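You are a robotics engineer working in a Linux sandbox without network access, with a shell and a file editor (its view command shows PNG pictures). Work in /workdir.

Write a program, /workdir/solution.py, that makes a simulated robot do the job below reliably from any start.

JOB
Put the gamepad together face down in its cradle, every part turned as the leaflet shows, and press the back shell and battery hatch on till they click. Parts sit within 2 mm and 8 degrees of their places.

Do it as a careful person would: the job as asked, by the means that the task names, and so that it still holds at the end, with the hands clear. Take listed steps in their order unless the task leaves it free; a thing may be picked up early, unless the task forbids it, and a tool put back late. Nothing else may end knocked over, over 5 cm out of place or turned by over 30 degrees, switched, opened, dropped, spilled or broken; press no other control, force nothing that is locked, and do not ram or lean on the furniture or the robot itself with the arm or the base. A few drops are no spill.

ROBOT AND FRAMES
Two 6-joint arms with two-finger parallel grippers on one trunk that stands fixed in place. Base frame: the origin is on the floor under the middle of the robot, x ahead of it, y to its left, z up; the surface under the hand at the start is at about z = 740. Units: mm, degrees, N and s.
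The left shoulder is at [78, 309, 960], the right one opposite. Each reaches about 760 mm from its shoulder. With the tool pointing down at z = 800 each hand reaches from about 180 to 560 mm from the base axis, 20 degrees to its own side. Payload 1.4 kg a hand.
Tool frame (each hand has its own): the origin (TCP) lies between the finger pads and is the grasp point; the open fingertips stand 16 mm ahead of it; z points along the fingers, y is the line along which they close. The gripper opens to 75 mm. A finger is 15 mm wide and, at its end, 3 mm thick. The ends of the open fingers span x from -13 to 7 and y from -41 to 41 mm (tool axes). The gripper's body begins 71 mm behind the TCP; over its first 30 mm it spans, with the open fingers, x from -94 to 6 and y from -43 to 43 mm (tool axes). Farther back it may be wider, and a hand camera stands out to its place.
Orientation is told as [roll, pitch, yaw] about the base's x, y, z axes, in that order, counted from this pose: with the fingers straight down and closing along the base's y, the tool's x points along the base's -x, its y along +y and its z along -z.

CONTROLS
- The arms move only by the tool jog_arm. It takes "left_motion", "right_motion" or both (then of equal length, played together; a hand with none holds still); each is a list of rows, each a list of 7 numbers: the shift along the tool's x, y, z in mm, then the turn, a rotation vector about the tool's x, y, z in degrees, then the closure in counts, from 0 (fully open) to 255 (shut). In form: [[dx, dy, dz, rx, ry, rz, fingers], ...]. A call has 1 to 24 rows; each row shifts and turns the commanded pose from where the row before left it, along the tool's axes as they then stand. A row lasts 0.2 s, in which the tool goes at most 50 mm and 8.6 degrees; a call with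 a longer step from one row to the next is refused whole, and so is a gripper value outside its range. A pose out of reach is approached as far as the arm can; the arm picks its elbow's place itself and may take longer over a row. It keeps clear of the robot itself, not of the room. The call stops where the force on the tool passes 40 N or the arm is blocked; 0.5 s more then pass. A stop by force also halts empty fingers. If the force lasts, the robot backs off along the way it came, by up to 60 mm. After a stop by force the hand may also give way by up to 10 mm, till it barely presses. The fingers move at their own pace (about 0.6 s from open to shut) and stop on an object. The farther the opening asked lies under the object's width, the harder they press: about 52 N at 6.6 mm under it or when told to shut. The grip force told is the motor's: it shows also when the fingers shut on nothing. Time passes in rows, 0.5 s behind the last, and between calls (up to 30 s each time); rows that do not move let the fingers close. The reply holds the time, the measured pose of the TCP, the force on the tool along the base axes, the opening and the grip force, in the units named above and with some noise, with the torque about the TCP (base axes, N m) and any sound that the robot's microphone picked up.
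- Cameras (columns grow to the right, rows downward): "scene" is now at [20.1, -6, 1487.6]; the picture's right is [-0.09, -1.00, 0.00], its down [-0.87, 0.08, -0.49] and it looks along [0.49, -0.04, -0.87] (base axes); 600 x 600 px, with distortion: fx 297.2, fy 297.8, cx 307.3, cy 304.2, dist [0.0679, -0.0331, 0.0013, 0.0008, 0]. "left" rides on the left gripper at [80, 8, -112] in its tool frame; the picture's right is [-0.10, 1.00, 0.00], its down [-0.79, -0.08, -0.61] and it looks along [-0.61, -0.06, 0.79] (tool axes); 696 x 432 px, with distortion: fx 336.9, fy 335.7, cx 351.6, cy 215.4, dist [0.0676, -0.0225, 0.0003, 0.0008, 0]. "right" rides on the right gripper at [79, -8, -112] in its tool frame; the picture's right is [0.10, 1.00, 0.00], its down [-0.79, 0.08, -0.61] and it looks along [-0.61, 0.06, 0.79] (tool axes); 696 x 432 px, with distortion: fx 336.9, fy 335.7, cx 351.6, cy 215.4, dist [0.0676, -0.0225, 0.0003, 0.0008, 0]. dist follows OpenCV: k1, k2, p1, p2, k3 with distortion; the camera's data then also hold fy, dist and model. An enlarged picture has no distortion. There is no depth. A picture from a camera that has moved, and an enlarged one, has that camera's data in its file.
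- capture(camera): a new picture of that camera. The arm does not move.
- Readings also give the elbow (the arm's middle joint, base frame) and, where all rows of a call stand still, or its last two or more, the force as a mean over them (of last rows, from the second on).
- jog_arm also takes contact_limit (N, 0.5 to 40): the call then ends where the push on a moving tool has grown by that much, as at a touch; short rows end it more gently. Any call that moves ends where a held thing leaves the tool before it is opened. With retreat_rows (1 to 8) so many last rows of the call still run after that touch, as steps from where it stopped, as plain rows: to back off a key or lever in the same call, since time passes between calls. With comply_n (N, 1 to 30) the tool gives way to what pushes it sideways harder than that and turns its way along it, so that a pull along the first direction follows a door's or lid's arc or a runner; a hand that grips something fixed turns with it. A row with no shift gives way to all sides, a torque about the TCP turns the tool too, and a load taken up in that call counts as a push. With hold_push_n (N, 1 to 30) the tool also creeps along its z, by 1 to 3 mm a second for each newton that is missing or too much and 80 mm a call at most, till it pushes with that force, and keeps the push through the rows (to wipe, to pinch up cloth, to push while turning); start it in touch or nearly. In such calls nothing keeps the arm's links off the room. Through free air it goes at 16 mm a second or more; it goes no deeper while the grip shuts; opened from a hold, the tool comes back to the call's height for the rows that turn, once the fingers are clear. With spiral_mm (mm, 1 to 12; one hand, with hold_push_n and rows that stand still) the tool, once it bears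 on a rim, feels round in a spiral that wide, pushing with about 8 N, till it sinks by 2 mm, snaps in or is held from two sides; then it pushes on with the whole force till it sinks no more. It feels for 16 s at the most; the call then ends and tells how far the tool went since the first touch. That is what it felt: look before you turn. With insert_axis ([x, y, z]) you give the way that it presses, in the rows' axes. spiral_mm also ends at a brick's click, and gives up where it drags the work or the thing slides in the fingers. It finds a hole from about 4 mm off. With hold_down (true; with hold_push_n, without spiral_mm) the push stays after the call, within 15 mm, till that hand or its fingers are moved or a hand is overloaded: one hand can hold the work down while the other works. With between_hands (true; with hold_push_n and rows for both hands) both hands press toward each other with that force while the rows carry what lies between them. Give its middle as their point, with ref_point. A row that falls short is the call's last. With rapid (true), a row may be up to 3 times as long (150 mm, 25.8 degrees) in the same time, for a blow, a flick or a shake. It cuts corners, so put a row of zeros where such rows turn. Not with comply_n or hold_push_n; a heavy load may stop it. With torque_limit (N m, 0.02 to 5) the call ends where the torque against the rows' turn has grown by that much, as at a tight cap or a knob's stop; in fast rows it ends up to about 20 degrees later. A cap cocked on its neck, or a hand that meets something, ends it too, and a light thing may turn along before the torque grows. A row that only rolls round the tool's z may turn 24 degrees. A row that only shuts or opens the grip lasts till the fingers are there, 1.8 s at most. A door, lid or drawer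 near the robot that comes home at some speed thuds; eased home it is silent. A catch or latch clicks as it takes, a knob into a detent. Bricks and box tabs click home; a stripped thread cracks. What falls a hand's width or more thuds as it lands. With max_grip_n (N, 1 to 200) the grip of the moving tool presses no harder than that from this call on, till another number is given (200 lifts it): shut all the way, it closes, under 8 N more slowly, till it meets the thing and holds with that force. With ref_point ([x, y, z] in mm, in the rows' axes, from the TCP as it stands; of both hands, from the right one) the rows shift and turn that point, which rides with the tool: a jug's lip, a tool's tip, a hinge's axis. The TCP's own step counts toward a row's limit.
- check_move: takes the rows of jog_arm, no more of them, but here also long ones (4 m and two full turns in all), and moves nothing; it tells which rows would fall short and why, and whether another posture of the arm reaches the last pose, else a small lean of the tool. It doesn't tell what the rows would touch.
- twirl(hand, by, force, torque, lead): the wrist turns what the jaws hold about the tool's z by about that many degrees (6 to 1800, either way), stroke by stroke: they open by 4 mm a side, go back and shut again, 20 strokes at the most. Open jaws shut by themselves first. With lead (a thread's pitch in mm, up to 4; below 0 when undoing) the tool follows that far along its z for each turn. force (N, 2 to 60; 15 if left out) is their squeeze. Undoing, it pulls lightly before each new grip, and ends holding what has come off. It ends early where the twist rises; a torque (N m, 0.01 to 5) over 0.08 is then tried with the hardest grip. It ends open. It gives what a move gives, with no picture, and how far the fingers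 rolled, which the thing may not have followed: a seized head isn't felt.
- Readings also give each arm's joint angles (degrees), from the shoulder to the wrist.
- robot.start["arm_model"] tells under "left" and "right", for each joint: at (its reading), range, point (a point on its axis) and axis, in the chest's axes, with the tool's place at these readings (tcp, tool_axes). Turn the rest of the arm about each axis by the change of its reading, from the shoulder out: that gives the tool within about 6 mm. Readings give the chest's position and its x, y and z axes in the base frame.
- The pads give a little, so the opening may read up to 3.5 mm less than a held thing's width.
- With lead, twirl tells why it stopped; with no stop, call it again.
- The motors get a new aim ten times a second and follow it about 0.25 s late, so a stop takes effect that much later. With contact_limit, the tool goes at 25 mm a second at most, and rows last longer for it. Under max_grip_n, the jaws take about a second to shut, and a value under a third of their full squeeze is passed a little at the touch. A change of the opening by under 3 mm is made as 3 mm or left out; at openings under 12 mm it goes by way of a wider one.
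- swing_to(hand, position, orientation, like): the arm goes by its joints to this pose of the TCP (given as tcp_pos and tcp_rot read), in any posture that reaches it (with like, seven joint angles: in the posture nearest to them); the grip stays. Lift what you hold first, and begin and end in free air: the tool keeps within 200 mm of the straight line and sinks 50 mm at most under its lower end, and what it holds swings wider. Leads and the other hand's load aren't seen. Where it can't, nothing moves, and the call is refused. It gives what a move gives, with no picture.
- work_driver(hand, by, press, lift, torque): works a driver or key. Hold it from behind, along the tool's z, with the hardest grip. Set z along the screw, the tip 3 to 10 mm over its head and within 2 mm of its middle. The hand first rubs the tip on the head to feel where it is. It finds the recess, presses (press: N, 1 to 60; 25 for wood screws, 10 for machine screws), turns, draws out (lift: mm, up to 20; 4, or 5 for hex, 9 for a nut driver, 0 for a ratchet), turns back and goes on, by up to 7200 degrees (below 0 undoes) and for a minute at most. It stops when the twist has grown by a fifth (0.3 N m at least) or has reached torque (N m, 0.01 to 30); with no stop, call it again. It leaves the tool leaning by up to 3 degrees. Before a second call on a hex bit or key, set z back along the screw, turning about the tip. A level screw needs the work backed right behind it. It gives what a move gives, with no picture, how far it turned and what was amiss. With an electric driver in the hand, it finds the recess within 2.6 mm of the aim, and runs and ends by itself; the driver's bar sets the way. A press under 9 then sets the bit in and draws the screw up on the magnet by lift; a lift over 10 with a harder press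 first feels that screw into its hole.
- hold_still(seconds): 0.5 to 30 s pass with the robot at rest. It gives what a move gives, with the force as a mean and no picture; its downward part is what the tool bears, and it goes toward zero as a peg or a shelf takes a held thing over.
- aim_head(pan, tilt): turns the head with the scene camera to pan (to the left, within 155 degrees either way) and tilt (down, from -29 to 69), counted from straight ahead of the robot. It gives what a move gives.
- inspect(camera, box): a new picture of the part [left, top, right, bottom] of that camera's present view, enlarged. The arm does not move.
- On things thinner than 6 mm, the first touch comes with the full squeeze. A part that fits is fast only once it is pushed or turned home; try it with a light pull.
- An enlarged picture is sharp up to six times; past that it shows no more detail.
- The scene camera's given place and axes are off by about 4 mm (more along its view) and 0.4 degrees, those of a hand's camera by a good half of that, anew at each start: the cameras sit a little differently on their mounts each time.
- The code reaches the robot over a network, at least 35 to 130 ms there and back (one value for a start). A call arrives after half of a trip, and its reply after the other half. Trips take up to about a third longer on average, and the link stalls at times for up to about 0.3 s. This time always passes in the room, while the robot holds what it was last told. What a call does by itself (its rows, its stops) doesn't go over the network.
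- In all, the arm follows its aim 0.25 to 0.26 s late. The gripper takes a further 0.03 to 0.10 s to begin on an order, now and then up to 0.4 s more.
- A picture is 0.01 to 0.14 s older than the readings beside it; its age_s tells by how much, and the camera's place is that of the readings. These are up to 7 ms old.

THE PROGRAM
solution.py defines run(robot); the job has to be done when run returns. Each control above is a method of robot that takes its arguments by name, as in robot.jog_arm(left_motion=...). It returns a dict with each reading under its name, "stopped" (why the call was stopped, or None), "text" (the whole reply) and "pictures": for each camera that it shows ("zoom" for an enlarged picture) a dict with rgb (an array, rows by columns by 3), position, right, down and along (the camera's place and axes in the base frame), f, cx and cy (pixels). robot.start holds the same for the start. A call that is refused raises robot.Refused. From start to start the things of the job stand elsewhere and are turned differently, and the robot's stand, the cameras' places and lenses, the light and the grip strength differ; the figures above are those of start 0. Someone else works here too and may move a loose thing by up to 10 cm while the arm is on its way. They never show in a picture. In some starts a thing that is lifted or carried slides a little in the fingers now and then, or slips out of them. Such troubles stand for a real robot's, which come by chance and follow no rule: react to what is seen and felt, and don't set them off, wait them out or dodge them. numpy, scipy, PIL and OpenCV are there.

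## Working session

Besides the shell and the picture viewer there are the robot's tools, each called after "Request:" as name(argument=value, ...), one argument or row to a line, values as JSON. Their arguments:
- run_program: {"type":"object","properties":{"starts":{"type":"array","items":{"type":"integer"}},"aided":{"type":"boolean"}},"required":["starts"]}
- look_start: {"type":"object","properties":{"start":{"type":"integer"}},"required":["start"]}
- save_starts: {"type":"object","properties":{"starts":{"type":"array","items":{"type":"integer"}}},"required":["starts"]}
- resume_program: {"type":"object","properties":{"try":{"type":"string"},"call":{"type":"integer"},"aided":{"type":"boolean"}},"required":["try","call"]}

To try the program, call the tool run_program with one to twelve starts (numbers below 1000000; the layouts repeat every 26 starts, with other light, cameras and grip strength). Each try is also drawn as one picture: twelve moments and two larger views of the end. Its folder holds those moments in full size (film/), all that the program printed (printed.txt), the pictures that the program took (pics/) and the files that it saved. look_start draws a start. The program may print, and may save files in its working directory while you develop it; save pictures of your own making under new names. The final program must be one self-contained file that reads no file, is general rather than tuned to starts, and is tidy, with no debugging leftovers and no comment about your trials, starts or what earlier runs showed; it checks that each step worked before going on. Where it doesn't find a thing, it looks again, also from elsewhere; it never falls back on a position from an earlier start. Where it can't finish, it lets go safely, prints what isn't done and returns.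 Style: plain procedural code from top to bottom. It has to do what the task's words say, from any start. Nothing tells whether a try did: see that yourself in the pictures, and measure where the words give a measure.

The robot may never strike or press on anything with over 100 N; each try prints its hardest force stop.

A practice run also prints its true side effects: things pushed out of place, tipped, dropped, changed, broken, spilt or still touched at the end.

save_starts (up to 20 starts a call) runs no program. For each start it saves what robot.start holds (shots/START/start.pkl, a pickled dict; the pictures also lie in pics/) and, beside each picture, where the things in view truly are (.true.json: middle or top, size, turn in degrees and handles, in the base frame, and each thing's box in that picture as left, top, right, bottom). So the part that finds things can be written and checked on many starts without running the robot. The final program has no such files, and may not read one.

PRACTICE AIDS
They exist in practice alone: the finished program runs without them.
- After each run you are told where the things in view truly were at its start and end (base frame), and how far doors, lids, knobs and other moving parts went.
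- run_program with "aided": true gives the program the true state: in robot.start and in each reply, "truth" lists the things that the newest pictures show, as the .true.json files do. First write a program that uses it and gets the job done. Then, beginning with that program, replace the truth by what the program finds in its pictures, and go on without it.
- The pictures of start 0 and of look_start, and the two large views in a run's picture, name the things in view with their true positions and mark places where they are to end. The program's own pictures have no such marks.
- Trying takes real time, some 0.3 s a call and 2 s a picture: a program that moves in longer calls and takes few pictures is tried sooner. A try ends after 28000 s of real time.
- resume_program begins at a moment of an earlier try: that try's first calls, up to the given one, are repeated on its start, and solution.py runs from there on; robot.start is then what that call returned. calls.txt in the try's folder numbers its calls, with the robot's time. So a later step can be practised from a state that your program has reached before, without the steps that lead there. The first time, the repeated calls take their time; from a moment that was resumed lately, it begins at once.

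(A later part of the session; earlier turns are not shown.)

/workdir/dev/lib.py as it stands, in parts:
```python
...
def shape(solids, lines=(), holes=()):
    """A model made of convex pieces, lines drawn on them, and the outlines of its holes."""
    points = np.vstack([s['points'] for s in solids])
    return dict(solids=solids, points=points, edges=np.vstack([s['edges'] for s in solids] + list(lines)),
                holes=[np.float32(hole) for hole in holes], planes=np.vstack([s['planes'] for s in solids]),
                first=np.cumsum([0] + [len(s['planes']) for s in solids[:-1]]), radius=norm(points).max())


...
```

```bash
cd /workdir; python3 - <<'E'
import glob, cv2, numpy as np
rows=[]
for s in (90,91,93,102,111,114):
    fs=sorted(glob.glob(f'runs/055_start{s}/pics/*_zoom.png'), key=lambda f:int(f.split('/')[-1].split('_')[0]))
    row=[]
    for f in fs[-3:]:
        im=cv2.imread(f); h,w=im.shape[:2]; k=min(330/w,300/h); im=cv2.resize(im,None,fx=k,fy=k,interpolation=cv2.INTER_AREA)
        im=(255*(im/255.)**0.6).astype(np.uint8)
        c=np.zeros((300,330,3),np.uint8); c[:im.shape[0],:im.shape[1]]=im
        cv2.putText(c,f"{s}:{f.split('/')[-1][:4]}",(4,16),0,0.55,(0,255,255),1); row.append(c)
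    rows.append(np.hstack(row))
cv2.imwrite('pics/end055.png',np.hstack([np.vstack(rows[:3]),np.vstack(rows[3:])]))
E
```

```text
(no output)
```

View /workdir/pics/end055.png

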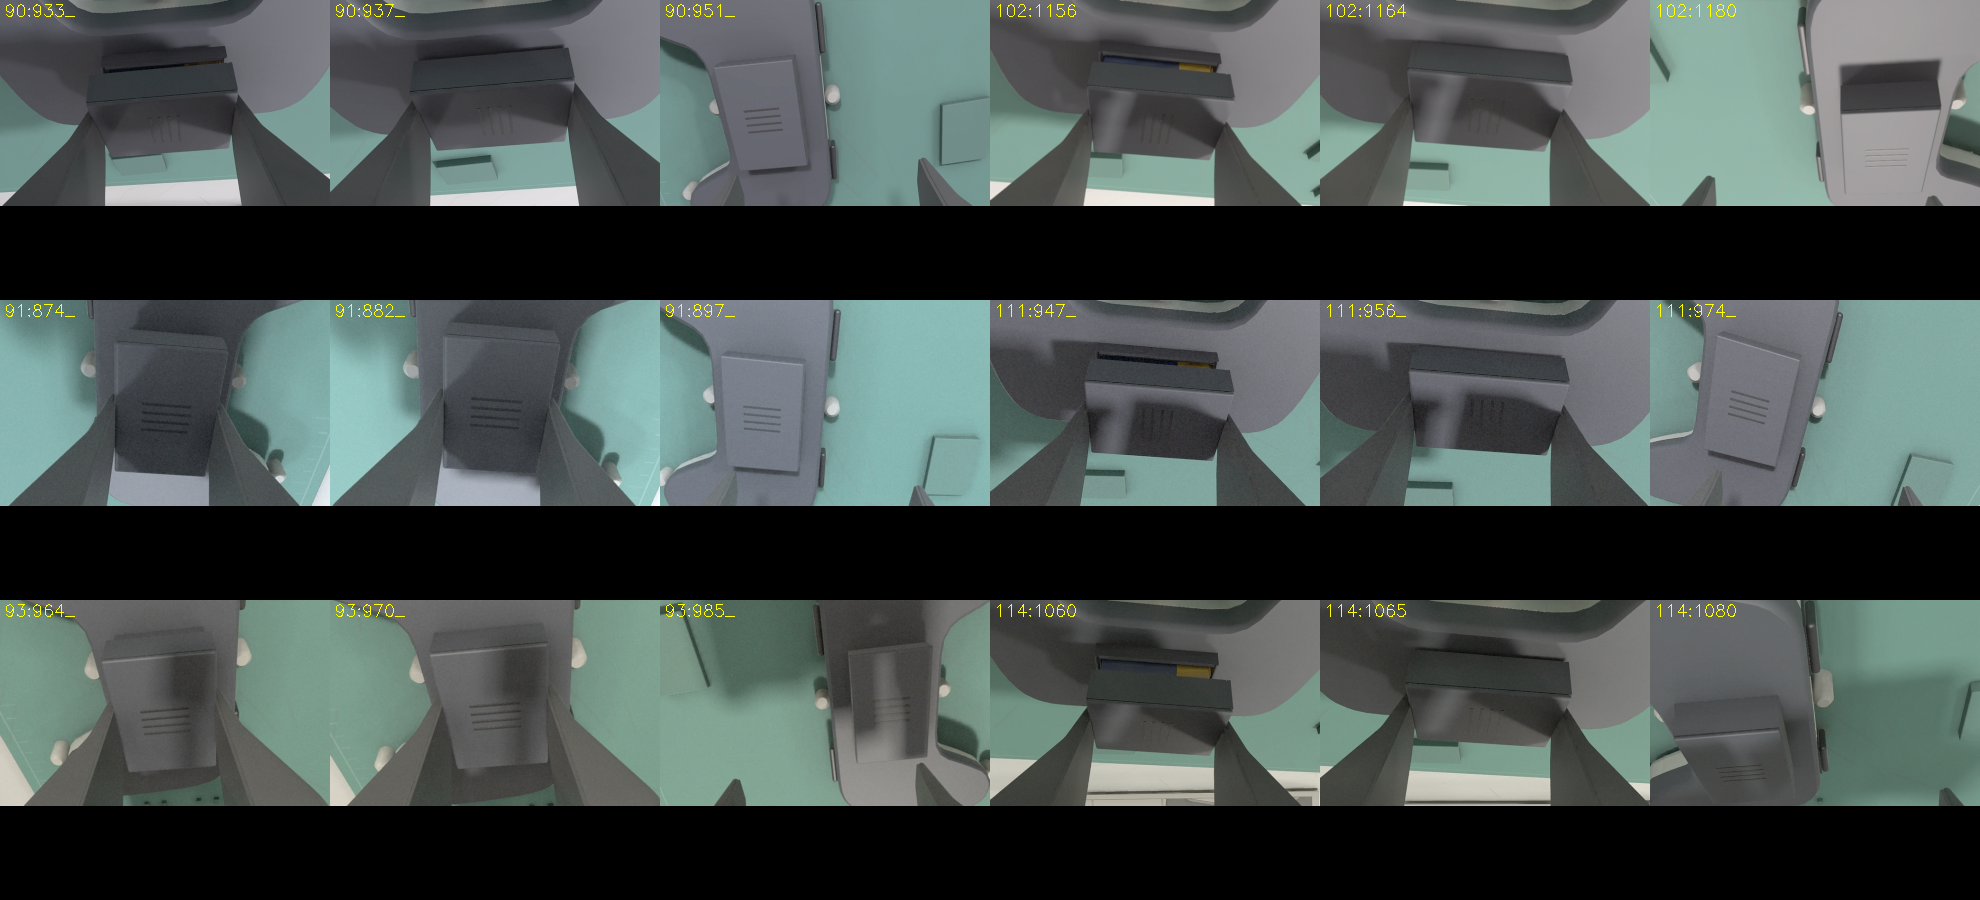

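```bash
cd /workdir; cmp solution.py dev/clean_055.py && cmp solution.py runs/055_start90/solution.py && echo same; grep -n -i "open(\|truth\|pickle\|import os\|trial\|start [0-9]\|debug\|run 0" solution.py; head -20 solution.py; tail -5 runs/055_start90/calls.txt | cut -c1-260; for d in runs/053_start{87,88,89,105} runs/055_*; do echo "$d calls=$(wc -l < $d/calls.txt) push=$(grep -c hold_push $d/calls.txt) thud=$(grep -ci 'thud' $d/calls.txt) slip=$(grep -ci 'slip\|left the\|leaves' $d/calls.txt) click=$(grep -ci click $d/calls.txt) printed=$(wc -c < $d/printed.txt)"; done; cut -d' ' -f3- runs/055_*/calls.txt | sed 's/[-0-9.]\+/N/g' | cut -c1-100 | sort | uniq -c | sort -rn | head -20
```

```text
same
"""Assemble the gamepad in its cradle, in the leaflet's order.

Parts are found by fitting shape models to the edges in camera pictures. Each arm is first
calibrated on the front shell. Every part is then picked up, measured in the fingers against the
shell, lowered into its place and checked there. Units are mm and degrees; poses are 4x4 matrices.
"""
import contextlib
import functools
import itertools

import cv2
import numpy as np
from scipy.optimize import least_squares
from scipy.spatial import ConvexHull, cKDTree
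from scipy.spatial.transform import Rotation


# ---------------------------------------------------------------- geometry

def spin(axis, angle):
888 1543.4 s jog_arm
889 1549.0 s jog_arm
890 1551.2 s jog_arm
891 1551.2 s inspect
892 1557.6 s jog_arm
runs/053_start87 calls=964 push=0 thud=0 slip=0 click=0 printed=0
runs/053_start88 calls=1014 push=0 thud=0 slip=0 click=0 printed=0
runs/053_start89 calls=939 push=0 thud=0 slip=0 click=0 printed=0
runs/053_start105 calls=783 push=0 thud=0 slip=0 click=0 printed=0
runs/055_start102 calls=1116 push=0 thud=0 slip=0 click=0 printed=0
runs/055_start111 calls=914 push=0 thud=0 slip=0 click=0 printed=0
runs/055_start114 calls=1019 push=0 thud=0 slip=0 click=0 printed=0
runs/055_start90 calls=892 push=0 thud=0 slip=0 click=0 printed=0
runs/055_start91 calls=841 push=0 thud=0 slip=0 click=0 printed=0
runs/055_start93 calls=926 push=0 thud=0 slip=0 click=0 printed=0
   4197 s jog_arm
   1497 s inspect
     14 s swing_to
```

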